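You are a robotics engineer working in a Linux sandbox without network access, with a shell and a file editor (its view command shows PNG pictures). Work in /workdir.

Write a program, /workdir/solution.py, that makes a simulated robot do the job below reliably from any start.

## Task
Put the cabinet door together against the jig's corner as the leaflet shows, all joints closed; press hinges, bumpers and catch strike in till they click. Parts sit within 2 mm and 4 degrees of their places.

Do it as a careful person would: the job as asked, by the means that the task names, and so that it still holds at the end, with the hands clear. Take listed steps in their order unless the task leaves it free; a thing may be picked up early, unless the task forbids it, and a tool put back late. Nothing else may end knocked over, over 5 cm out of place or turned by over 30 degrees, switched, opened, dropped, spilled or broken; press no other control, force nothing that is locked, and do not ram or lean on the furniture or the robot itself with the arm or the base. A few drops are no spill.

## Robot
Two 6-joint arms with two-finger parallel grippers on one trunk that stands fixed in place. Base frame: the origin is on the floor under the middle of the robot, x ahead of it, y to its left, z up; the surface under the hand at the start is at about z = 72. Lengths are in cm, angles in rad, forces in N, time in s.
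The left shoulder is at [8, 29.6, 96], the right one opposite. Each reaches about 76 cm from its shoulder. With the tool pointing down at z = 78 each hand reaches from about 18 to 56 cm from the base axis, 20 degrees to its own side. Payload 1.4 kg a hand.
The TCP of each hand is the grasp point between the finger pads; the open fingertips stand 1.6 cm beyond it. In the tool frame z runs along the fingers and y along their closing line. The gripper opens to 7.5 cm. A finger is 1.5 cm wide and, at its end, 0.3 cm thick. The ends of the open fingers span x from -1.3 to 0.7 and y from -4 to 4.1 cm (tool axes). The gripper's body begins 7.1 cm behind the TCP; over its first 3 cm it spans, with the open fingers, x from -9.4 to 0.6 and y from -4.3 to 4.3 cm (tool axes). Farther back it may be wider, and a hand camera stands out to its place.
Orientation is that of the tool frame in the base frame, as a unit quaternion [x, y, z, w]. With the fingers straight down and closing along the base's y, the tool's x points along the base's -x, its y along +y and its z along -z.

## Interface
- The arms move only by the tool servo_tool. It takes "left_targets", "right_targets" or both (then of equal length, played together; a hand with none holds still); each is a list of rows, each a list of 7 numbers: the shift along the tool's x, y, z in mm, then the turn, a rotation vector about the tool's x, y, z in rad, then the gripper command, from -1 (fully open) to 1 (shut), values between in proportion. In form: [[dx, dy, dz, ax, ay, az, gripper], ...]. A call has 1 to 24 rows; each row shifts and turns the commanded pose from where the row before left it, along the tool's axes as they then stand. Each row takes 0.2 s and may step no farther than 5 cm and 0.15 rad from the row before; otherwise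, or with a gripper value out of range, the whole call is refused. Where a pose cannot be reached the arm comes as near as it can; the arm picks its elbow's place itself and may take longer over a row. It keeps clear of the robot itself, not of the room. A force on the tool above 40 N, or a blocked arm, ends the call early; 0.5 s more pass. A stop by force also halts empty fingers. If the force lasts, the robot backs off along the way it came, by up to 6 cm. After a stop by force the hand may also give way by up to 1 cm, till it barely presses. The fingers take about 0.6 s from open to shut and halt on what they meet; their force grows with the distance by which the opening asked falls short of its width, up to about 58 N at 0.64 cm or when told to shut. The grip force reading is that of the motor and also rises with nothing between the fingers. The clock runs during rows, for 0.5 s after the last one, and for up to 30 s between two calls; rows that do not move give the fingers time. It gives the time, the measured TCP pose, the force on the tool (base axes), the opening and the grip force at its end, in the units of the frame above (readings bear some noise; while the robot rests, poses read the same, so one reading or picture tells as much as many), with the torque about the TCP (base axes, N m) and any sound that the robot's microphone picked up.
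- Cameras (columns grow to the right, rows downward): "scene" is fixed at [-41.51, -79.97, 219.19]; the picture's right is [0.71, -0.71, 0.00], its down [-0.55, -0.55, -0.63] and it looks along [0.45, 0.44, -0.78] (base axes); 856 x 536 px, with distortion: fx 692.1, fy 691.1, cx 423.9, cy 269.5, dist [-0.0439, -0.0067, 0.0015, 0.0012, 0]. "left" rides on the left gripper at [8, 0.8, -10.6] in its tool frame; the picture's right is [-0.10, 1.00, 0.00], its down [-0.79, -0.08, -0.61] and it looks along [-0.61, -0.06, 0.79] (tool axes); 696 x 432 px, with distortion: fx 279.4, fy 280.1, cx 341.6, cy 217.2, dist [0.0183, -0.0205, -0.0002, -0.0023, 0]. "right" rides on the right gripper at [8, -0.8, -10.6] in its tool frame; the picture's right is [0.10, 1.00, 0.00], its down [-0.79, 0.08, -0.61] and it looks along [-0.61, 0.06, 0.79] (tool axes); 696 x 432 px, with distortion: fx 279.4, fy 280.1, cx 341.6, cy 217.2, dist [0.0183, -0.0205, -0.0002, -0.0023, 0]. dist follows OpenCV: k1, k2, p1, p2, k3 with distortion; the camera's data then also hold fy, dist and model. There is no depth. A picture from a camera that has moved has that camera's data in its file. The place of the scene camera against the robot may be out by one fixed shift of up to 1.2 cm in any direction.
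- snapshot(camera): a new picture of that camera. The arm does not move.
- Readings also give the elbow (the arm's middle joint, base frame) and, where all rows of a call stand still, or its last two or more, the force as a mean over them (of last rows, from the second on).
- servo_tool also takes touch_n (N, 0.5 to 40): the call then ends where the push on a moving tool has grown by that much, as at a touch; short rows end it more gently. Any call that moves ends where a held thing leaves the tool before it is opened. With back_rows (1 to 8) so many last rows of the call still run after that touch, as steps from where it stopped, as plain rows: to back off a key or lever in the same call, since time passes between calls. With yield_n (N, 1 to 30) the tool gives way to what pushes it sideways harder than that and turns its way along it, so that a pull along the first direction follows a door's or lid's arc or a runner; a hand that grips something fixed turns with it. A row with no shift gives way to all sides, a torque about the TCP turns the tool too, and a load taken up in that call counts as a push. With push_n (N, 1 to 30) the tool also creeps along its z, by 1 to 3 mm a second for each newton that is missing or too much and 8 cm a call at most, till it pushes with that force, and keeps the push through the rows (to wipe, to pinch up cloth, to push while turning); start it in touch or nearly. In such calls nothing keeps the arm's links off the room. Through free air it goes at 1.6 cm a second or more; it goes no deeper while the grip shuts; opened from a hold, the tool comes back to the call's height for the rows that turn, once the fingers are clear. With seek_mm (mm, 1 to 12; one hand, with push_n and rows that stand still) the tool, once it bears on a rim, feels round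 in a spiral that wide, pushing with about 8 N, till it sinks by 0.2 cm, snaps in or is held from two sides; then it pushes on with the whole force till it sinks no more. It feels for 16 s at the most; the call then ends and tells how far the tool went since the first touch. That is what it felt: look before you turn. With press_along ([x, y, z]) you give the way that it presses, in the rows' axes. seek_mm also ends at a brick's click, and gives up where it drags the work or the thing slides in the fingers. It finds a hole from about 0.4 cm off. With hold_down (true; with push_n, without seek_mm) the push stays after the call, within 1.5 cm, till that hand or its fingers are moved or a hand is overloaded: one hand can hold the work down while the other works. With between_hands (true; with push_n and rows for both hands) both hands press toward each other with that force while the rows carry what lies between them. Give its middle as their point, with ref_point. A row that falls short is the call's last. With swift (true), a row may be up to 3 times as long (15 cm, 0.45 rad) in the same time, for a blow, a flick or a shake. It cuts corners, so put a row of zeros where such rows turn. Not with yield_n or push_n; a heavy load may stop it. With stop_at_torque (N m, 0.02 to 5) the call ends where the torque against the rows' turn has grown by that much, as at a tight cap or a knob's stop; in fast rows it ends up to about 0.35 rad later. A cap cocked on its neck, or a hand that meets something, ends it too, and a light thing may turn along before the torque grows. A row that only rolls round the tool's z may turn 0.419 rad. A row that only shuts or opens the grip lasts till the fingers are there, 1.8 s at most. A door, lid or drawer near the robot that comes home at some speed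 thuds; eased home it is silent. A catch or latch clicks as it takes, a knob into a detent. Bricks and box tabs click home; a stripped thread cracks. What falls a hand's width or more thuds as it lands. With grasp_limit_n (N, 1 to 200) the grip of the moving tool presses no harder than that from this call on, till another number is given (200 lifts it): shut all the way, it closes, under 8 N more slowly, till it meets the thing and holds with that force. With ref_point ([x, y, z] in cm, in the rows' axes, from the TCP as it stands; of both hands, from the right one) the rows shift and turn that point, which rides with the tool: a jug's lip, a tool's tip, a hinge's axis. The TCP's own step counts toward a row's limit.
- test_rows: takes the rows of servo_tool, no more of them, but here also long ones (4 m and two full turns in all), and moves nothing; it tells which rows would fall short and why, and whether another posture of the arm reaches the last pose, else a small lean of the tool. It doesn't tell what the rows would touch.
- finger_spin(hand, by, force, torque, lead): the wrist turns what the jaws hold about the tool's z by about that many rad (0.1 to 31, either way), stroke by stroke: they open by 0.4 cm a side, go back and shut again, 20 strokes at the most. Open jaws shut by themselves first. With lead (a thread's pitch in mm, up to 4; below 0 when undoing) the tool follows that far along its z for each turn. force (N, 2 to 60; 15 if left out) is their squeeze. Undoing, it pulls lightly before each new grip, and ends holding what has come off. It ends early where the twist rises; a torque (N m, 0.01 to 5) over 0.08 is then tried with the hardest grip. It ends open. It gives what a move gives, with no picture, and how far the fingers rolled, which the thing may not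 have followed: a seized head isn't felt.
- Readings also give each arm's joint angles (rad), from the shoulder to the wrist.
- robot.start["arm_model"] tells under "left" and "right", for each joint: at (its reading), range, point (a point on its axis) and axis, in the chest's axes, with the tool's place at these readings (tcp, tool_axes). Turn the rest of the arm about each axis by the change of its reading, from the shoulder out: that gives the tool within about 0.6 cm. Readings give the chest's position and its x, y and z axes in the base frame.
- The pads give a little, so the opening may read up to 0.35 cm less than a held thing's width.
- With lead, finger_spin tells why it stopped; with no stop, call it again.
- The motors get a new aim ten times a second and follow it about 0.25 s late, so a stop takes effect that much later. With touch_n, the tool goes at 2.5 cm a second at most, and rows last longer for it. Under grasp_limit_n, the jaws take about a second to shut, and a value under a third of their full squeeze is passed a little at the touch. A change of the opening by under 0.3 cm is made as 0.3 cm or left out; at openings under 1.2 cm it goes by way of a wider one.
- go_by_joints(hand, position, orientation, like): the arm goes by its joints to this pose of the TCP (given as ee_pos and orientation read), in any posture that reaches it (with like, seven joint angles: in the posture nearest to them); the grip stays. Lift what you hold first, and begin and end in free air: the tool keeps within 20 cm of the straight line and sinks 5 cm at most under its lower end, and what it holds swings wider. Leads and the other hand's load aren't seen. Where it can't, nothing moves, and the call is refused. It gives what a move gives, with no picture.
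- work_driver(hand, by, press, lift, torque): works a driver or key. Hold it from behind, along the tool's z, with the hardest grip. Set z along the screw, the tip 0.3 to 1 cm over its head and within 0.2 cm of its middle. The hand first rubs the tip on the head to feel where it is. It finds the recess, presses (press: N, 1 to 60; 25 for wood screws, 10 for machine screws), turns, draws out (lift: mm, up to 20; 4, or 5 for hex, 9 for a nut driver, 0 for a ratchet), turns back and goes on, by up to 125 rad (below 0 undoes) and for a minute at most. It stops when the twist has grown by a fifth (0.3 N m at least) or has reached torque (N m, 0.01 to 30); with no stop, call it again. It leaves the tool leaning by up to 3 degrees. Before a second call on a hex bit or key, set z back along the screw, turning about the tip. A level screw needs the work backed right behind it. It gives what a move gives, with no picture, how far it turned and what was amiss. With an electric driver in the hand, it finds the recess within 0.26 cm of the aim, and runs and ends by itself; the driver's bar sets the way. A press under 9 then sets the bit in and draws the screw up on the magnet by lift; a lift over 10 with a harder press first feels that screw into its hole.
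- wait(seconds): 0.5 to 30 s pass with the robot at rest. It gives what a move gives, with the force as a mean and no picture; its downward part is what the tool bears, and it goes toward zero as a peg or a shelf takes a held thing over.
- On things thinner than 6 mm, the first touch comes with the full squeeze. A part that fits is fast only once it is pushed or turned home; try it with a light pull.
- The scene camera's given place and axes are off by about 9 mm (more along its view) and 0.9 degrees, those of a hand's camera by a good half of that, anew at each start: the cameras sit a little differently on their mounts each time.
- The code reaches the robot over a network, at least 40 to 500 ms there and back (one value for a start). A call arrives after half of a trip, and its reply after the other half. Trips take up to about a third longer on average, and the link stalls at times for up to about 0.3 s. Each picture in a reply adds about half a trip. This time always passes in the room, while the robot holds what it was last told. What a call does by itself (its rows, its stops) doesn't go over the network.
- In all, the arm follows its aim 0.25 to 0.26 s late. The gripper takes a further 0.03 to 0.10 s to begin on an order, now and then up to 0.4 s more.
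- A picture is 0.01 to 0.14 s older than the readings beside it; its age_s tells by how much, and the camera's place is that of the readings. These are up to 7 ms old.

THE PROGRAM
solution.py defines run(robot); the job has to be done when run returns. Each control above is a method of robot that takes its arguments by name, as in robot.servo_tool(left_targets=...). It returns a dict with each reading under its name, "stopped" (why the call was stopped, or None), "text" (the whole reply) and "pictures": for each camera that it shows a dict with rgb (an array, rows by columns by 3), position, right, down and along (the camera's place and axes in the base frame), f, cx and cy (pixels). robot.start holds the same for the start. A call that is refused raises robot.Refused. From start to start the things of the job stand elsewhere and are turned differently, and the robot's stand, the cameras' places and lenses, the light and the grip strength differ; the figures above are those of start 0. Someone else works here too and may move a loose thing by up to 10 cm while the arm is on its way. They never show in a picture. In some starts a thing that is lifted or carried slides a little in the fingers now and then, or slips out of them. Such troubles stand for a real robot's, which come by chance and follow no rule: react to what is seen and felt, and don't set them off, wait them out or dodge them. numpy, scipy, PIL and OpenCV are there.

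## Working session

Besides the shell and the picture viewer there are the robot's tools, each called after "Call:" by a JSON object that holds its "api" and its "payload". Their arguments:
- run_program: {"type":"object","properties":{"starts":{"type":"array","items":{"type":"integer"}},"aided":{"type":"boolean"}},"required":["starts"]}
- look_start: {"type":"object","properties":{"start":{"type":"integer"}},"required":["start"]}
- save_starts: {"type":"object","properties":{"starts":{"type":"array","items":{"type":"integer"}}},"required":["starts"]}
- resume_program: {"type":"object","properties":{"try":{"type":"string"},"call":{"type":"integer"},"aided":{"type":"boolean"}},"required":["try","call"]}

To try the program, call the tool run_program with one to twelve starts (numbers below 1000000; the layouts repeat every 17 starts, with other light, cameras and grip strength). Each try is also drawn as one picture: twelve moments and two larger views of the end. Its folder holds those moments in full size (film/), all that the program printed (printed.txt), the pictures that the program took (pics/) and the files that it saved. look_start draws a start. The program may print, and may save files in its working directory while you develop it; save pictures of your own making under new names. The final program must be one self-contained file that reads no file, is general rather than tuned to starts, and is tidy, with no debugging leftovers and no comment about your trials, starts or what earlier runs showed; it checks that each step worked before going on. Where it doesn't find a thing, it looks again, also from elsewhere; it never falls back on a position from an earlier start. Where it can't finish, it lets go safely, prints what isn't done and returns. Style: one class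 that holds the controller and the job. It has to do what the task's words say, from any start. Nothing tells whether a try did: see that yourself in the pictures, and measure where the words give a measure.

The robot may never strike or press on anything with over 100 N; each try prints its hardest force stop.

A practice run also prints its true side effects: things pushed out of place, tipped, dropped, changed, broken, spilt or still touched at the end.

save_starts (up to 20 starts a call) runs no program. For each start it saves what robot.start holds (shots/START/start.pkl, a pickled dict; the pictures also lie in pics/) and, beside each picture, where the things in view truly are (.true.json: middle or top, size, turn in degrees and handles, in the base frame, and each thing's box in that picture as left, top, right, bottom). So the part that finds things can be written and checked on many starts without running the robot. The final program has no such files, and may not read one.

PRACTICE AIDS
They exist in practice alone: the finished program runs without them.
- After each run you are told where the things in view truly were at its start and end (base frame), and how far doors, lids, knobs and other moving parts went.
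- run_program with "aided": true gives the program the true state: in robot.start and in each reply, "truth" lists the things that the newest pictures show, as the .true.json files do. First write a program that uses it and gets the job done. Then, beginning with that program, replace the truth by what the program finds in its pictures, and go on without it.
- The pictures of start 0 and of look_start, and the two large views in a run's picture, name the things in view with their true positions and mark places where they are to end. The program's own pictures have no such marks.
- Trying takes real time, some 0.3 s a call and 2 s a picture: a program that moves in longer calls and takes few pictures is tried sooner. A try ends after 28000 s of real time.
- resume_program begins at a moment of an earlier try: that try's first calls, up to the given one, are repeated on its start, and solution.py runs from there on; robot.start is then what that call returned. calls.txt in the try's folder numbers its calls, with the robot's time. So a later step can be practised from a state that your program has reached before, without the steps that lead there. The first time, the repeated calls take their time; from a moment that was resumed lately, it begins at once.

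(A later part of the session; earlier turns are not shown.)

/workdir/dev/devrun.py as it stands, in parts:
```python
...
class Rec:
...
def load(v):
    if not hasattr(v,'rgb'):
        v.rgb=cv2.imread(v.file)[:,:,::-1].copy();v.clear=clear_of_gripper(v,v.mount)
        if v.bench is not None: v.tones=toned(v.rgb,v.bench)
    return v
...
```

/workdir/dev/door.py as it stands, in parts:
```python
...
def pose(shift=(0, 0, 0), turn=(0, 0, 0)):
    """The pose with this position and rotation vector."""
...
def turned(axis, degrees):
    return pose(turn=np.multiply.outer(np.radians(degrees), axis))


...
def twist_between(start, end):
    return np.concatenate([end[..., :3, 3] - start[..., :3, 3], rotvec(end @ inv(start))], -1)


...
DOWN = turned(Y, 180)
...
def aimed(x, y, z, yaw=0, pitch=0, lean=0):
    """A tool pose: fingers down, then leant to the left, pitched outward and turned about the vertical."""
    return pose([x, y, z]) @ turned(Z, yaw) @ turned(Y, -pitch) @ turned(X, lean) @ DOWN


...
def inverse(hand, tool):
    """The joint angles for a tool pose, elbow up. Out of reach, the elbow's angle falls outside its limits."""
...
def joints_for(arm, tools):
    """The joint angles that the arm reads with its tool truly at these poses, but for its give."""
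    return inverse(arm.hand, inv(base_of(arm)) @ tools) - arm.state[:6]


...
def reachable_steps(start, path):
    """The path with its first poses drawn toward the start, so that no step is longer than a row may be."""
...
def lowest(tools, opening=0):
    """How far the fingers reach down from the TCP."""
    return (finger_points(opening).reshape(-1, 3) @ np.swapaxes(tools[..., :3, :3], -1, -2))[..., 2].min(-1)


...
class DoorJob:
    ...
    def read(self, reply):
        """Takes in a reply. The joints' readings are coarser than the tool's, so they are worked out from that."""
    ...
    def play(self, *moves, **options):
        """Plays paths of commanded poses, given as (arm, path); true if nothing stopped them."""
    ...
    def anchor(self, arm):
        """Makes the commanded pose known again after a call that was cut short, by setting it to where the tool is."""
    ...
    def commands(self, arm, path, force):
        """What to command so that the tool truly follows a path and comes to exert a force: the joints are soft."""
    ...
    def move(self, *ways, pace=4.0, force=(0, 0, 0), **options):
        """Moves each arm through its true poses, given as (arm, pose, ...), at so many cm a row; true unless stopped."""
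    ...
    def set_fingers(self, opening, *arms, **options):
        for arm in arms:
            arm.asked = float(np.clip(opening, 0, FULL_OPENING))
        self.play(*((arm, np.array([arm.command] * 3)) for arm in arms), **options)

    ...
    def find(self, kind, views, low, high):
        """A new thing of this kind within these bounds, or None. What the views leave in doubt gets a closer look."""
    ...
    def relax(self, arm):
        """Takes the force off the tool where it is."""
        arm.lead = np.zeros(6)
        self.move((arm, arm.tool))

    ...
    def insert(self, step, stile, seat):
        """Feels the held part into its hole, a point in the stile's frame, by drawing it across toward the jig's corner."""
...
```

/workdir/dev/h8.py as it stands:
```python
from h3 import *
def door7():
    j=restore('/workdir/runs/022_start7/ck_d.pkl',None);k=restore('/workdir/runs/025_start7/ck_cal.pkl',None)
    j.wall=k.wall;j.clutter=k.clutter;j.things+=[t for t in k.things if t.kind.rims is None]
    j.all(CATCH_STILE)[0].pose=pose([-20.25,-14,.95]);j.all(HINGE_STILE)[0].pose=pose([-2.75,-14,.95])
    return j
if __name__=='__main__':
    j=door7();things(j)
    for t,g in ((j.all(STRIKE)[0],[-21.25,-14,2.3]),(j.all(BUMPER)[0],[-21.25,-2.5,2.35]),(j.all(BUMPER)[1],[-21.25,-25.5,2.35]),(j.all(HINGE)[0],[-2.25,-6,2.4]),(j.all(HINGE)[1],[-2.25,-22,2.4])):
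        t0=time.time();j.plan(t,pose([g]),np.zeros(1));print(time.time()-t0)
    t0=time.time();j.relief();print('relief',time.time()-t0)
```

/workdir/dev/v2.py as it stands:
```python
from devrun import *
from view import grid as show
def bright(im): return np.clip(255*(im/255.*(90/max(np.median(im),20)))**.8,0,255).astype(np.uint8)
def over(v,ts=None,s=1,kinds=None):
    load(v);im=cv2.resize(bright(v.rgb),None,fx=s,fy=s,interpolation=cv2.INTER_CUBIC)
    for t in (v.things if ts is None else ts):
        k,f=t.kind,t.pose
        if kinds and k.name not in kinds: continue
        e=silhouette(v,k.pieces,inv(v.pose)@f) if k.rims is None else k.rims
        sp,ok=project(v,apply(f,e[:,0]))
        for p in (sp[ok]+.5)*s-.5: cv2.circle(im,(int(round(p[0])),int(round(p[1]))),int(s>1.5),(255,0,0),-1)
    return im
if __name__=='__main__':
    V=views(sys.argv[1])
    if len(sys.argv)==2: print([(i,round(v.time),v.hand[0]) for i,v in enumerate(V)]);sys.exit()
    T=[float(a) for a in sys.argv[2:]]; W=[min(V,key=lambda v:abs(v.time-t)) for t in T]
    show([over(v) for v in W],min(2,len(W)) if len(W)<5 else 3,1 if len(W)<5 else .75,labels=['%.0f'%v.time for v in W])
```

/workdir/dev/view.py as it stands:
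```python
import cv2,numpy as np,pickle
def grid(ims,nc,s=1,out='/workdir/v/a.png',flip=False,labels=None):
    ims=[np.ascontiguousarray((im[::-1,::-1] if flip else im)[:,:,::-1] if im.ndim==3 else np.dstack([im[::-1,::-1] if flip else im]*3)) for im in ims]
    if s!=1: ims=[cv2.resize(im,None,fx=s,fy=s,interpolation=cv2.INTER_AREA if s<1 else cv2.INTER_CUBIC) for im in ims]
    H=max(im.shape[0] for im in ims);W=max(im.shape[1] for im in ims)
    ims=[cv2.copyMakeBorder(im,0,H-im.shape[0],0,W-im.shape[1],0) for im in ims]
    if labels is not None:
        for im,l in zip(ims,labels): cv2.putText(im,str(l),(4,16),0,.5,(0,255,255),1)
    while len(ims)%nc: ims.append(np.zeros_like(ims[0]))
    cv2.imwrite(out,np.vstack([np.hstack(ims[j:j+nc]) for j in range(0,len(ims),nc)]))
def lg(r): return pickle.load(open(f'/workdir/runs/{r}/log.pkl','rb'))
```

```bash
cd /workdir/dev; python3 - <<'EOF'
import json
for s in (0,1,5,7):
    d=json.load(open(f'/workdir/shots/{s}/pics/000_scene.true.json'))
    d=d['things'] if isinstance(d,dict) and 'things' in d else d
    for t in d:
        if s==0 or any(w in t['name'] for w in('hinge','bump','strike')) and 'stile' not in t['name']: print(s,{k:v for k,v in t.items() if k!='box'})
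EOF
cat p2.py | head -40; python3 v2.py 037_start50 1051 1063 1220 1637
```

```text
0 {'name': 'hinge stile', 'centre': [38.8, 39.3, 72.9], 'size': [28.0, 5.5, 1.9], 'yaw': 3.0, 'tilt': 0, 'foot_top_z': [72.0, 73.9]}
0 {'name': 'catch stile', 'centre': [31.5, 28.3, 72.9], 'size': [28.0, 5.5, 1.9], 'yaw': 0.0, 'tilt': 0, 'foot_top_z': [72.0, 73.9]}
0 {'name': 'door rail', 'centre': [28.1, 50.5, 72.9], 'size': [5.0, 13.4, 1.9], 'yaw': -85.0, 'tilt': 0, 'foot_top_z': [72.0, 73.9]}
0 {'name': 'door rail', 'centre': [45.5, 49.9, 72.9], 'size': [5.0, 13.4, 1.9], 'yaw': -103.0, 'tilt': 0, 'foot_top_z': [72.0, 73.9]}
0 {'name': 'door plank', 'centre': [28.6, -12.9, 73.2], 'size': [19.4, 4.4, 0.6], 'yaw': -4.0, 'tilt': 0, 'foot_top_z': [72.9, 73.5]}
0 {'name': 'door plank', 'centre': [30.5, -19.7, 73.2], 'size': [19.4, 4.4, 0.6], 'yaw': 0.0, 'tilt': 0, 'foot_top_z': [72.9, 73.5]}
0 {'name': 'door plank', 'centre': [31.7, -27.5, 73.2], 'size': [19.4, 4.4, 0.6], 'yaw': 4.0, 'tilt': 0, 'foot_top_z': [72.9, 73.5]}
0 {'name': 'cup hinge', 'centre': [29.9, -36.6, 73.1], 'size': [6.2, 3.8, 7.8], 'yaw': -143.0, 'tilt': 105, 'foot_top_z': [70.3, 76.0]}
0 {'name': 'cup hinge', 'centre': [61.8, -20.2, 73.1], 'size': [6.2, 3.8, 7.8], 'yaw': 139.0, 'tilt': 105, 'foot_top_z': [70.3, 76.0]}
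0 {'name': 'press-in bumper', 'centre': [47.2, -26.2, 72.7], 'size': [1.4, 1.4, 2.0], 'yaw': 37.0, 'tilt': 90, 'foot_top_z': [72.0, 73.4]}
0 {'name': 'catch strike', 'centre': [50.4, -36.7, 72.9], 'size': [1.8, 1.8, 1.8], 'yaw': -87.0, 'tilt': 0, 'foot_top_z': [72.0, 73.8]}
0 {'name': 'press-in bumper', 'centre': [46.3, -13.2, 72.7], 'size': [1.4, 1.4, 2.0], 'yaw': 46.0, 'tilt': 90, 'foot_top_z': [72.0, 73.4]}
0 {'name': 'cabinet leg', 'centre': [45.2, -46.2, 75.7], 'size': [3.2, 3.2, 7.4], 'yaw': -90.0, 'tilt': 0, 'foot_top_z': [72.0, 79.4]}
0 {'name': 'leg socket', 'centre': [36.5, -48.5, 74.0], 'size': [5.2, 5.2, 4.0], 'yaw': -82.0, 'tilt': 0, 'foot_top_z': [72.0, 76.0]}
0 {'name': 'cabinet leg', 'centre': [45.2, -52.6, 75.7], 'size': [3.2, 3.2, 7.4], 'yaw': -90.0, 'tilt': 0, 'foot_top_z': [72.0, 79.4]}
0 {'name': 'cabinet leg', 'centre': [45.2, -39.8, 75.7], 'size': [3.2, 3.2, 7.4], 'yaw': -90.0, 'tilt': 0, 'foot_top_z': [72.0, 79.4]}
1 {'name': 'cup hinge', 'centre': [53.7, -20.7, 75.9], 'size': [6.2, 3.8, 7.8], 'yaw': -89.0, 'tilt': 0, 'foot_top_z': [72.0, 79.8]}
1 {'name': 'cup hinge', 'centre': [54.9, -33.9, 73.1], 'size': [6.2, 3.8, 7.8], 'yaw': -153.0, 'tilt': 105, 'foot_top_z': [70.3, 76.0]}
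1 {'name': 'press-in bumper', 'centre': [51.3, 1.3, 73.3], 'size': [1.4, 1.4, 2.0], 'yaw': 81.0, 'tilt': 90, 'foot_top_z': [72.6, 74.0]}
1 {'name': 'catch strike', 'centre': [72.1, -31.2, 72.9], 'size': [1.8, 1.8, 1.8], 'yaw': -58.0, 'tilt': 0, 'foot_top_z': [72.0, 73.8]}
1 {'name': 'press-in bumper', 'centre': [49.5, -44.7, 72.7], 'size': [1.4, 1.4, 2.0], 'yaw': 82.0, 'tilt': 90, 'foot_top_z': [72.0, 73.4]}
5 {'name': 'cup hinge', 'centre': [52.6, -30.9, 73.1], 'size': [6.2, 3.8, 7.8], 'yaw': -86.0, 'tilt': 105, 'foot_top_z': [70.3, 76.0]}
5 {'name': 'cup hinge', 'centre': [56.7, -16.1, 73.1], 'size': [6.2, 3.8, 7.8], 'yaw': -161.0, 'tilt': 105, 'foot_top_z': [70.3, 76.0]}
5 {'name': 'press-in bumper', 'centre': [40.5, 12.1, 73.3], 'size': [1.4, 1.4, 2.0], 'yaw': -69.0, 'tilt': 90, 'foot_top_z': [72.6, 74.0]}
5 {'name': 'press-in bumper', 'centre': [47.0, -16.0, 72.7], 'size': [1.4, 1.4, 2.0], 'yaw': 165.0, 'tilt': 90, 'foot_top_z': [72.0, 73.4]}
7 {'name': 'cup hinge', 'centre': [52.1, -35.3, 73.1], 'size': [6.2, 3.8, 7.8], 'yaw': 18.0, 'tilt': 105, 'foot_top_z': [70.3, 76.0]}
7 {'name': 'cup hinge', 'centre': [59.2, -45.1, 73.1], 'size': [6.2, 3.8, 7.8], 'yaw': 178.0, 'tilt': 105, 'foot_top_z': [70.3, 76.0]}
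7 {'name': 'press-in bumper', 'centre': [38.7, -44.2, 72.7], 'size': [1.4, 1.4, 2.0], 'yaw': -24.0, 'tilt': 90, 'foot_top_z': [72.0, 73.4]}
7 {'name': 'catch strike', 'centre': [51.4, -28.1, 72.9], 'size': [1.8, 1.8, 1.8], 'yaw': -115.0, 'tilt': 0, 'foot_top_z': [72.0, 73.8]}
7 {'name': 'press-in bumper', 'centre': [65.3, -31.5, 72.7], 'size': [1.4, 1.4, 2.0], 'yaw': -179.0, 'tilt': 90, 'foot_top_z': [72.0, 73.4]}
from h8 import *
import copy
CORN=[(46.4,23.8),(56.4,18.8),(56.4,18.8),(61.4,18.8),(51.4,13.8),(46.4,28.8),(46.4,13.8),(51.4,13.8),(51.4,28.8),(51.4,28.8),(56.4,33.8),(46.4,33.8),(51.4,23.8),(51.4,23.8),(51.4,23.8),(51.4,33.8),(51.4,23.8)]
LAY=pickle.load(open('/workdir/dev/lay.pkl','rb'))
def hw_pose(n,c,y,t):
    if n=='hinge': k=HINGE; f=turned(Z,y+90)@k.rests[int(t>45)]
    elif n=='bumper': k=BUMPER; f=turned(Z,y)@k.rests[0]
    else: k=STRIKE; f=k.rests[0]
    m=apply(f,[k.middle])[0]; lev=0 if -26.5<c[0]<1.5 and -30.5<c[1]<1.5 else BENCH
    return k,pose([c[0]-m[0],c[1]-m[1],lev])@f
def synth(i,door=True):
    j=door7(); j.things=[t for t in j.things if t.kind.rims is not None and t.kind is not BLOCK and (door or t.kind in (JIG,LEAFLET))]
    for a in j.arms: a.state[24:30]=[-CORN[i][0],-CORN[i][1],-72.6,0,0,0]
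    for n,c,y,t in LAY[i]:
        if n in('hinge','bumper','catch strike'): j.things.append(thing_at(*hw_pose(n,c,y,t)))
        elif not door:
            k={'plank':PLANK,'rail':RAIL,'hinge stile':HINGE_STILE,'catch stile':CATCH_STILE}[n]
            j.things.append(thing_at(k,pose([c[0],c[1],c[2]+.05])@turned(Z,y+(0 if k is RAIL else 90))))
    return j
if __name__=='__main__':
    j=door7();things(j);print();things(synth(7))
```

View /workdir/v/a.png

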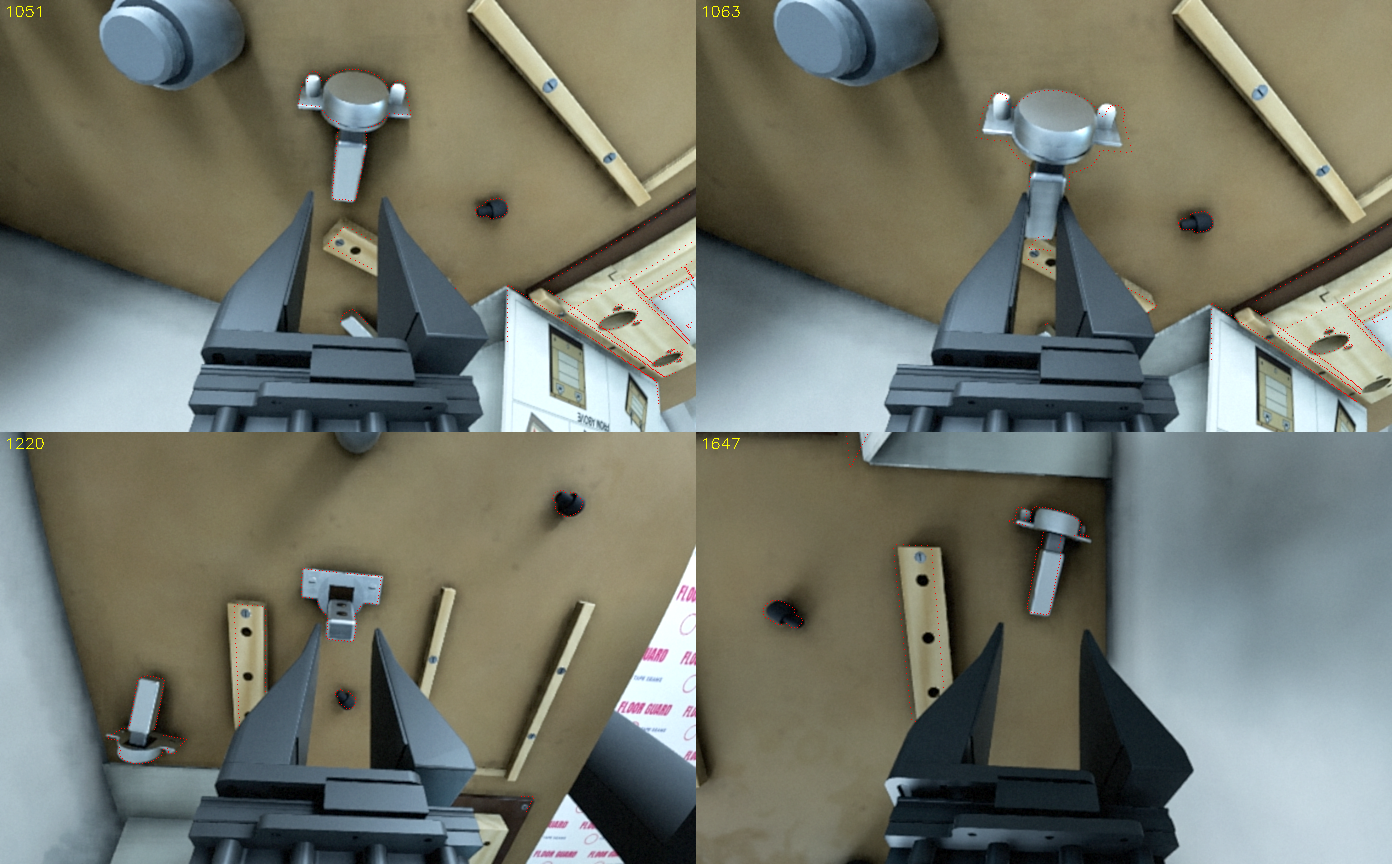

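```bash
cd /workdir/dev; cp ../solution.py stub_whole.py; cat > ../solution.py <<'EOF'
import sys; sys.path.insert(0,'/workdir/dev')
from devrun import *
def run(robot):
    j=DoorJob(Rec(robot)); arm=j.left
    j.set_fingers(0,arm)
    first=True
    for x,y,yaw,pitch in ((58,14,-17,20),(57,14,163-270,0),(57,14,-17,45),(40,14,-26,0)):
        tool=aimed(x,y,0,yaw,pitch) if yaw>-100 else pose([x,y,0])@turned(Z,-17)@turned(Y,-12)@turned(Z,90)@DOWN
        tool[2,3]=72.6-lowest(tool)
        print('POSE',x,y,yaw,pitch,joints_for(arm,tool))
        j.move((arm,pose(8*Z)@tool)); j.move((arm,pose(2*Z)@tool),pace=1)
        j.move((arm,pose(-1.5*Z)@tool),pace=.4); tool=arm.tool
        for f in range(8,50,4):
            t0=j.reply['time']; ok=j.move((arm,tool),force=-f*Z)
            print(f,ok,'dt %.1f'%(j.reply['time']-t0),'defl',inverse('left',arm.command)-arm.joints,'F',j.reply['left_ft_force'],'d',twist_between(tool,arm.tool)[:3],'cmd',(arm.command-arm.reading)[:3,3])
            if first: print(j.reply['text']); first=False
            if not ok or j.reply['left_ft_force'][2]<f/2: print(j.reply['text'][:700]); break
        j.relax(arm); j.anchor(arm); j.move((arm,pose(8*Z)@tool))
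    j.move((arm,aimed(30,30,95)))
EOF
```

```text
(no output)
```

Call:
{"api": "run_program", "payload": {"starts": [37]}}

```text
start 37: the program ran to its end; ended at 102 s after 54 calls; force stops 1, the hardest at 40 N; side effects: none; picture: runs/038_start37/film.png
truly, at the start (base frame, cm): hinge stile middle [52.5, 35.6, 72.9], turned 2.0 degrees; catch stile middle [47.9, 26.5, 72.9], turned 3.0 degrees; door rail middle [43.9, 45.6, 72.9], turned -95.0 degrees; door rail middle [63.2, 44.6, 72.9], turned -104.0 degrees; door plank middle [52.4, -17.3, 73.2], turned -4.0 degrees; door plank middle [47.7, -24.5, 73.2], turned 1.0 degrees; door plank middle [44.1, -31.8, 73.2], turned -1.0 degrees; cup hinge middle [75.8, -37.7, 73.1], turned -41.0 degrees; cup hinge middle [50.2, -40.2, 73.1], turned -87.0 degrees; press-in bumper middle [47.6, -3.1, 73.3], turned 150.0 degrees; press-in bumper middle [59.4, -35.9, 72.7], turned 161.0 degrees; leg socket middle [42.5, -53.5, 74.0], turned -97.0 degrees; leg socket middle [51.5, -53.5, 74.0], turned -82.0 degrees; leg socket middle [42.5, -62.5, 74.0], turned -85.0 degrees; leg socket middle [51.5, -62.5, 74.0], turned -93.0 degrees; cabinet leg middle [60.2, -44.8, 75.7], turned -90.0 degrees
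truly, at the end (base frame, cm): hinge stile middle [52.5, 35.6, 72.9], turned 2.0 degrees; catch stile middle [47.9, 26.5, 72.9], turned 3.0 degrees; door rail middle [43.9, 45.6, 72.9], turned -95.0 degrees; door rail middle [63.2, 44.6, 72.9], turned -104.0 degrees; door plank middle [52.4, -17.3, 73.2], turned -4.0 degrees; door plank middle [47.7, -24.5, 73.2], turned 1.0 degrees; door plank middle [44.1, -31.8, 73.2], turned -1.0 degrees; cup hinge middle [75.8, -37.7, 73.1], turned -41.0 degrees; cup hinge middle [50.2, -40.2, 73.1], turned -87.0 degrees; press-in bumper middle [47.6, -3.1, 73.3], turned 150.0 degrees; press-in bumper middle [59.4, -35.9, 72.7], turned 161.0 degrees; leg socket middle [42.5, -53.5, 74.0], turned -97.0 degrees; leg socket middle [51.5, -53.5, 74.0], turned -82.0 degrees; leg socket middle [42.5, -62.5, 74.0], turned -85.0 degrees; leg socket middle [51.5, -62.5, 74.0], turned -93.0 degrees; cabinet leg middle [60.2, -44.8, 75.7], turned -90.0 degrees
749, -0.325, 1.573, 0.007]
left_elbow: [27.4, 23.21, 112.7]
right_ee_pos: [36.72, -47.25, 93.7]
right_orientation: [0.0, 1.0, -0.01, 0.003]
right_ft_force: [0.1, -0.1, 0.3]
right_moment: [0.01, 0.03, -0.03]
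right_opening: 7.5
right_finger_force: 0.0
right_joint angles: [-0.449, 0.457, 0.0, 1.431, 1.239, 1.588, -0.449]
right_elbow: [18.31, -35.9, 119.7]
chest position: [0.01, 0.03, 95.98]
chest axes: [[1.0, 0.0, 0.0], [0.0, 1.0, 0.0], [0.0, 0.0, 1.0]]
stops
POSE 40 14 -26 0 [ 0.44  0.85  1.61  0.68  1.57 -0.01]
8 True dt 1.7 defl [-0.    0.05  0.02 -0.04 -0.   -0.  ] F [0.2, -1.3, 8.8] d [-0.04 -0.02  0.05] cmd [-0.93  0.5  -2.1 ]
12 True dt 1.5 defl [-0.    0.06  0.03 -0.05  0.   -0.  ] F [-0.3, 0.3, 14.5] d [-0.06 -0.01  0.02] cmd [-1.27  0.82 -2.92]
16 True dt 1.5 defl [-0.    0.08  0.04 -0.07  0.01 -0.  ] F [0.8, -0.6, 18.0] d [-0.08  0.    0.  ] cmd [-1.69  1.   -3.74]
20 True dt 1.5 defl [-0.    0.1   0.05 -0.08  0.   -0.01] F [2.0, -1.1, 22.5] d [-0.1  -0.01 -0.01] cmd [-2.12  1.24 -4.55]
24 True dt 1.5 defl [-0.    0.12  0.05 -0.1   0.01 -0.01] F [-1.2, -0.1, 25.8] d [-0.09  0.01 -0.01] cmd [-2.35  1.31 -5.29]
28 True dt 1.5 defl [-0.    0.14  0.06 -0.11  0.   -0.01] F [-0.2, -1.3, 30.5] d [-0.31  0.13 -0.11] cmd [-2.81  1.53 -5.96]
32 True dt 1.5 defl [-0.    0.15  0.06 -0.13  0.   -0.  ] F [-1.9, -1.5, 31.4] d [-0.46  0.22 -0.36] cmd [-2.8   1.48 -6.46]
36 True dt 1.5 defl [-0.    0.15  0.07 -0.15  0.01 -0.  ] F [-0.9, -1.4, 34.0] d [-0.5   0.22 -0.4 ] cmd [-3.    1.57 -6.83]
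[95] STOPPED stopped in row 3 (left hand): the force on the tool passed its limit at 40 N (the readings are from after the stop); the commanded pose is now the measured one []
40 False dt 2.2 defl [ 0.  0.  0. -0.  0. -0.] F [1.6, -1.5, -0.7] d [-0.8   0.34  0.2 ] cmd [ 0.01 -0.07 -0.06]
time: 95.8
left_ee_pos: [39.2, 14.23, 74.35]
left_orientation: [0.227, 0.974, 0.002, -0.016]
left_ft_force: [1.6, -1.5, -0.7]
left_moment: [-0.04, -0.01, 0.02]
left_opening: 0.0
left_finger_force: 0.0
left_joint angles: [0.443, 0.848, 0.0, 1.613, 0.712, 1.569, -0.014]
left_elbow: [25.7, 20.6, 113.5]
right_ee_pos: [36.72, -47.26, 93.7]
right_orientation: [0.0, 1.0, -0.01, 0.003]
right_ft_force: [-0.4, 0.0, -0.5]
right_moment: [-0.02, 0.01, 0.0]
right_opening: 7.5
right_finger_force: 0.0
right_joint angles: [-0.449, 0.457, 0.0, 1.431, 1.239, 1.588, -0.449]
right_elbow: [18.31, -35.9, 119.7]
chest position: [0.01, 0.03, 95.98]
chest axes: [[1.0, 0.0, 0.0], [0.0, 1.0, 0.0], [0.0, 0.0, 1.0]]
stop
```

```bash
cd /workdir; grep -v "^right_\|^chest\|elbow\|^$\|opening\|finger_force\|orientation" runs/038_start37/printed.txt | cut -c1-330 | head -75
```

```text
POSE 58 14 -17 20 [0.3  1.17 0.95 0.67 1.57 0.  ]
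8 True dt 1.7 defl [ 0.    0.06  0.03  0.04 -0.   -0.  ] F [0.3, -0.4, 9.8] d [-0.   -0.09  0.03] cmd [-3.54  1.09 -4.27]
time: 13.1
left_ee_pos: [58.08, 13.69, 74.26]
left_ft_force: [0.3, -0.4, 9.8]
left_mean force: [0.45, 0.05, 9.63]
left_moment: [0.03, -0.03, 0.01]
left_joint angles: [0.304, 1.171, 0.0, 0.96, 0.651, 1.574, -0.002]
left joints allow a turn about the tool's z of: [2.094, -2.094]
12 True dt 1.5 defl [-0.    0.1   0.04  0.07 -0.01  0.  ] F [-0.1, -0.4, 13.1] d [ 0.07 -0.04  0.05] cmd [-4.98  1.54 -5.79]
16 True dt 1.5 defl [-0.    0.12  0.06  0.07 -0.    0.  ] F [-0.6, -1.1, 17.3] d [ 0.09 -0.07 -0.  ] cmd [-6.53  2.1  -7.25]
20 True dt 1.5 defl [-0.    0.15  0.07  0.1  -0.   -0.  ] F [0.1, 1.1, 22.3] d [-0.   -0.04 -0.06] cmd [-8.43  2.68 -8.7 ]
24 True dt 1.5 defl [-0.    0.17  0.09  0.1  -0.   -0.01] F [-0.3, 0.3, 26.0] d [-0.13 -0.03 -0.22] cmd [-9.73  3.17 -9.85]
[20] STOPPED stopped in row 4 (left hand): the arm was blocked (hand on something outside); the commanded pose is now the measured one []
28 False dt 2.3 defl [-0.    0.01 -0.01  0.01  0.   -0.  ] F [2.0, -0.4, -0.5] d [-0.01 -0.05  0.13] cmd [-0.04  0.04 -0.12]
time: 21.4
left_ee_pos: [58.29, 13.83, 74.53]
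left_ft_force: [2.0, -0.4, -0.5]
left_moment: [-0.01, 0.0, 0.01]
left_joint angles: [0.298, 1.166, 0.0, 0.96, 0.649, 1.566, 0.002]
stops
POSE 57 14 -107 0 [0.22 1.1  1.13 0.71 1.55 1.49]
8 True dt 1.7 defl [ 0.    0.06  0.04  0.04  0.04 -0.01] F [-0.7, 1.2, 10.5] d [ 0.03 -0.02  0.02] cmd [-3.59  1.28 -4.25]
12 True dt 1.5 defl [ 0.    0.09  0.05  0.05  0.05 -0.01] F [-0.4, 0.8, 12.7] d [ 0.01 -0.04 -0.01] cmd [-5.07  1.95 -5.83]
16 True dt 1.5 defl [ 0.    0.11  0.06  0.08  0.08 -0.02] F [1.0, 0.3, 17.8] d [-0.01 -0.12 -0.01] cmd [-6.62  2.6  -7.27]
20 True dt 1.5 defl [ 0.    0.14  0.06  0.1   0.09 -0.02] F [1.6, 0.3, 20.3] d [-0.16 -0.1  -0.16] cmd [-8.01  3.2  -8.49]
24 True dt 1.5 defl [ 0.    0.16  0.09  0.1   0.11 -0.02] F [0.3, 0.2, 24.4] d [-0.16 -0.15 -0.16] cmd [-9.77  3.87 -9.8 ]
[46] STOPPED stopped in row 4 (left hand): the arm was blocked (hand on something outside); the commanded pose is now the measured one []
28 False dt 2.7 defl [ 0.  0. -0.  0.  0.  0.] F [2.8, -0.6, -0.2] d [-0.03 -0.11  0.12] cmd [-0.04  0.   -0.11]
time: 46.7
left_ee_pos: [57.33, 13.91, 74.45]
left_ft_force: [2.8, -0.6, -0.2]
left_moment: [0.03, 0.0, 0.02]
left_joint angles: [0.209, 1.1, 0.0, 1.131, 0.688, 1.527, 1.494]
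stops s
POSE 57 14 -17 45 [ 0.31  0.88  1.75 -0.28  1.58  0.01]
8 True dt 1.7 defl [-0.    0.06  0.04  0.12 -0.    0.  ] F [-0.8, -0.9, 10.4] d [ 0.15 -0.09  0.15] cmd [-5.29  1.73 -5.54]
12 True dt 1.5 defl [-0.    0.09  0.06  0.18  0.01  0.  ] F [-0.4, -0.6, 13.7] d [ 0.08 -0.05  0.08] cmd [-8.1   2.67 -7.62]
[67] STOPPED stopped in row 4 (left hand): the arm was blocked (hand on something outside); the commanded pose is now the measured one []
16 False dt 2.9 defl [-0. -0. -0. -0. -0. -0.] F [-3.9, 1.6, 2.1] d [ 0.28 -0.18  0.3 ] cmd [0.1  0.05 0.09]
time: 67.8
left_ee_pos: [57.8, 13.5, 74.72]
left_ft_force: [-3.9, 1.6, 2.1]
left_moment: [0.04, 0.03, -0.04]
left_joint angles: [0.309, 0.887, 0.0, 1.749, -0.325, 1.573, 0.007]
stops
POSE 40 14 -26 0 [ 0.44  0.85  1.61  0.68  1.57 -0.01]
8 True dt 1.7 defl [-0.    0.05  0.02 -0.04 -0.   -0.  ] F [0.2, -1.3, 8.8] d [-0.04 -0.02  0.05] cmd [-0.93  0.5  -2.1 ]
12 True dt 1.5 defl [-0.    0.06  0.03 -0.05  0.   -0.  ] F [-0.3, 0.3, 14.5] d [-0.06 -0.01  0.02] cmd [-1.27  0.82 -2.92]
16 True dt 1.5 defl [-0.    0.08  0.04 -0.07  0.01 -0.  ] F [0.8, -0.6, 18.0] d [-0.08  0.    0.  ] cmd [-1.69  1.   -3.74]
20 True dt 1.5 defl [-0.    0.1   0.05 -0.08  0.   -0.01] F [2.0, -1.1, 22.5] d [-0.1  -0.01 -0.01] cmd [-2.12  1.24 -4.55]
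24 True dt 1.5 defl [-0.    0.12  0.05 -0.1   0.01 -0.01] F [-1.2, -0.1, 25.8] d [-0.09  0.01 -0.01] cmd [-2.35  1.31 -5.29]
28 True dt 1.5 defl [-0.    0.14  0.06 -0.11  0.   -0.01] F [-0.2, -1.3, 30.5] d [-0.31  0.13 -0.11] cmd [-2.81  1.53 -5.96]
32 True dt 1.5 defl [-0.    0.15  0.06 -0.13  0.   -0.  ] F [-1.9, -1.5, 31.4] d [-0.46  0.22 -0.36] cmd [-2.8   1.48 -6.46]
36 True dt 1.5 defl [-0.    0.15  0.07 -0.15  0.01 -0.  ] F [-0.9, -1.4, 34.0] d [-0.5   0.22 -0.4 ] cmd [-3.    1.57 -6.83]
[95] STOPPED stopped in row 3 (left hand): the force on the tool passed its limit at 40 N (the readings are from after the stop); the commanded pose is now the measured one []
40 False dt 2.2 defl [ 0.  0.  0. -0.  0. -0.] F [1.6, -1.5, -0.7] d [-0.8   0.34  0.2 ] cmd [ 0.01 -0.07 -0.06]
time: 95.8
left_ee_pos: [39.2, 14.23, 74.35]
left_ft_force: [1.6, -1.5, -0.7]
left_moment: [-0.04, -0.01, 0.02]
left_joint angles: [0.443, 0.848, 0.0, 1.613, 0.712, 1.569, -0.014]
stop
```

```bash
cd /workdir/dev; cat > ../solution.py <<'EOF'
import sys; sys.path.insert(0,'/workdir/dev')
from devrun import *
def run(robot):
    j=DoorJob(Rec(robot)); arm=j.left
    j.set_fingers(0,arm)
    for x,y,yaw,pitch,mode in ((58,14,-17,20,'slow'),(58,14,-17,20,'fast'),(58,14,-17,20,'fast0'),(60,14,-17,26,'fast'),(58,14,-17,20,'push')):
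        tool=aimed(x,y,0,yaw,pitch)
        tool[2,3]=72.6-lowest(tool)
        print('POSE',x,y,yaw,pitch,mode,joints_for(arm,tool))
        j.move((arm,pose(8*Z)@tool)); j.move((arm,pose(2*Z)@tool),pace=1)
        j.move((arm,pose(-1.5*Z)@tool),pace=.4); tool=arm.tool
        f0=6 if mode=='fast0' else 20
        j.move((arm,tool),force=-f0*Z); t0=j.reply['time']
        if mode=='slow': ok=j.move((arm,tool),force=-48*Z)
        elif mode=='push':
            for k in range(3):
                r=j.robot.servo_tool(left_targets=[[0,0,0,0,0,0,1]]*20,push_n=30,press_along=list(arm.command[:3,:3].T@-Z),hold_down=True); j.read(r); print(r['stopped'],r['left_ft_force'],r['text'][r['text'].find('chest axes'):][60:600])
            j.anchor(arm); ok=0
        else:
            path=j.commands(arm,np.array([tool]*2),-48*Z)[[-1]*8]
            ok=j.play((arm,reachable_steps(arm.command,path)))
        print(ok,'dt %.1f'%(j.reply['time']-t0),'F',j.reply['left_ft_force'],'d',twist_between(tool,arm.tool)[:3])
        j.relax(arm); j.anchor(arm); j.move((arm,pose(8*Z)@tool))
    j.move((arm,aimed(30,30,95)))
EOF
```

```text
(no output)
```

Call:
{"api": "run_program", "payload": {"starts": [37]}}

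```text
start 37: the program ran to its end; ended at 100 s after 50 calls; force stops 1, the hardest at 45 N; side effects: none; picture: runs/039_start37/film.png
truly, at the start (base frame, cm): hinge stile middle [52.5, 35.6, 72.9], turned 2.0 degrees; catch stile middle [47.9, 26.5, 72.9], turned 3.0 degrees; door rail middle [43.9, 45.6, 72.9], turned -95.0 degrees; door rail middle [63.2, 44.6, 72.9], turned -104.0 degrees; door plank middle [52.4, -17.3, 73.2], turned -4.0 degrees; door plank middle [47.7, -24.5, 73.2], turned 1.0 degrees; door plank middle [44.1, -31.8, 73.2], turned -1.0 degrees; cup hinge middle [75.8, -37.7, 73.1], turned -41.0 degrees; cup hinge middle [50.2, -40.2, 73.1], turned -87.0 degrees; press-in bumper middle [47.6, -3.1, 73.3], turned 150.0 degrees; press-in bumper middle [59.4, -35.9, 72.7], turned 161.0 degrees; leg socket middle [42.5, -53.5, 74.0], turned -97.0 degrees; leg socket middle [51.5, -53.5, 74.0], turned -82.0 degrees; leg socket middle [42.5, -62.5, 74.0], turned -85.0 degrees; leg socket middle [51.5, -62.5, 74.0], turned -93.0 degrees; cabinet leg middle [60.2, -44.8, 75.7], turned -90.0 degrees
truly, at the end (base frame, cm): hinge stile middle [52.5, 35.6, 72.9], turned 2.0 degrees; catch stile middle [47.9, 26.5, 72.9], turned 3.0 degrees; door rail middle [43.9, 45.6, 72.9], turned -95.0 degrees; door rail middle [63.2, 44.6, 72.9], turned -104.0 degrees; door plank middle [52.4, -17.3, 73.2], turned -4.0 degrees; door plank middle [47.7, -24.5, 73.2], turned 1.0 degrees; door plank middle [44.1, -31.8, 73.2], turned -1.0 degrees; cup hinge middle [75.8, -37.7, 73.1], turned -41.0 degrees; cup hinge middle [50.2, -40.2, 73.1], turned -87.0 degrees; press-in bumper middle [47.6, -3.1, 73.3], turned 150.0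 degrees; press-in bumper middle [59.4, -35.9, 72.7], turned 161.0 degrees; leg socket middle [42.5, -53.5, 74.0], turned -97.0 degrees; leg socket middle [51.5, -53.5, 74.0], turned -82.0 degrees; leg socket middle [42.5, -62.5, 74.0], turned -85.0 degrees; leg socket middle [51.5, -62.5, 74.0], turned -93.0 degrees; cabinet leg middle [60.2, -44.8, 75.7], turned -90.0 degrees
POSE 58 14 -17 20 slow [0.3  1.17 0.95 0.67 1.57 0.  ]
[15] STOPPED stopped in row 5 (left hand): the arm was blocked (hand on something outside); the commanded pose is now the measured one []
False dt 2.4 F [1.2, 0.1, 0.2] d [0.13 0.03 0.19]
POSE 58 14 -17 20 fast [0.3  1.17 0.95 0.67 1.57 0.  ]
[31] STOPPED stopped in row 4 (left hand): the force on the tool passed its limit at 45 N (the readings are from after the stop); the commanded pose is now the measured one []
False dt 2.3 F [-3.0, 1.3, 2.0] d [ 0.06 -0.08  0.13]
POSE 58 14 -17 20 fast0 [0.3  1.17 0.95 0.67 1.57 0.  ]
[47] STOPPED stopped in row 6 (left hand): the arm was blocked (hand on something outside); the commanded pose is now the measured one []
False dt 2.7 F [7.2, -1.5, 0.2] d [-0.08 -0.11  0.16]
POSE 60 14 -17 26 fast [ 0.29  1.15  1.02  0.52  1.57 -0.01]
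[63] STOPPED stopped in row 8 (left hand): the arm was blocked (hand on something outside); the commanded pose is now the measured one []
[66] STOPPED stopped in row 8 (left hand): the arm was blocked (hand on something outside); the commanded pose is now the measured one []
False dt 3.0 F [4.9, -1.0, 0.8] d [-1.3   0.35 -0.42]
POSE 58 14 -17 20 push [0.3  1.17 0.95 0.67 1.57 0.  ]
stopped in row 12 (left hand): the arm was blocked (hand on something outside); the commanded pose is now the measured one [3.9, -1.4, 2.0] 0.0, 1.0]]
stops so far: 6, the hardest at 45 N
stopped in row 12 (left hand): the arm was blocked (hand on something outside); the commanded pose is now the measured one
None [-8.7, 3.6, 26.0] 0.0, 1.0]]
stops so far: 6, the hardest at 45 N
None [-6.7, 1.6, 26.8] 8, -0.0001, 1.0]]
stops so far: 6, the hardest at 45 N
0 dt 10.5 F [-1.4, 0.6, 3.3] d [ 0.43 -0.17 -0.02]
```

```bash
cd /workdir; cut -c1-400 runs/039_start37/printed.txt
```

```text
POSE 58 14 -17 20 slow [0.3  1.17 0.95 0.67 1.57 0.  ]
[15] STOPPED stopped in row 5 (left hand): the arm was blocked (hand on something outside); the commanded pose is now the measured one []
False dt 2.4 F [1.2, 0.1, 0.2] d [0.13 0.03 0.19]
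POSE 58 14 -17 20 fast [0.3  1.17 0.95 0.67 1.57 0.  ]
[31] STOPPED stopped in row 4 (left hand): the force on the tool passed its limit at 45 N (the readings are from after the stop); the commanded pose is now the measured one []
False dt 2.3 F [-3.0, 1.3, 2.0] d [ 0.06 -0.08  0.13]
POSE 58 14 -17 20 fast0 [0.3  1.17 0.95 0.67 1.57 0.  ]
[47] STOPPED stopped in row 6 (left hand): the arm was blocked (hand on something outside); the commanded pose is now the measured one []
False dt 2.7 F [7.2, -1.5, 0.2] d [-0.08 -0.11  0.16]
POSE 60 14 -17 26 fast [ 0.29  1.15  1.02  0.52  1.57 -0.01]
[63] STOPPED stopped in row 8 (left hand): the arm was blocked (hand on something outside); the commanded pose is now the measured one []
[66] STOPPED stopped in row 8 (left hand): the arm was blocked (hand on something outside); the commanded pose is now the measured one []
False dt 3.0 F [4.9, -1.0, 0.8] d [-1.3   0.35 -0.42]
POSE 58 14 -17 20 push [0.3  1.17 0.95 0.67 1.57 0.  ]
stopped in row 12 (left hand): the arm was blocked (hand on something outside); the commanded pose is now the measured one [3.9, -1.4, 2.0] 0.0, 1.0]]
stops so far: 6, the hardest at 45 N
stopped in row 12 (left hand): the arm was blocked (hand on something outside); the commanded pose is now the measured one
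None [-8.7, 3.6, 26.0] 0.0, 1.0]]
stops so far: 6, the hardest at 45 N
None [-6.7, 1.6, 26.8] 8, -0.0001, 1.0]]
stops so far: 6, the hardest at 45 N
0 dt 10.5 F [-1.4, 0.6, 3.3] d [ 0.43 -0.17 -0.02]
```

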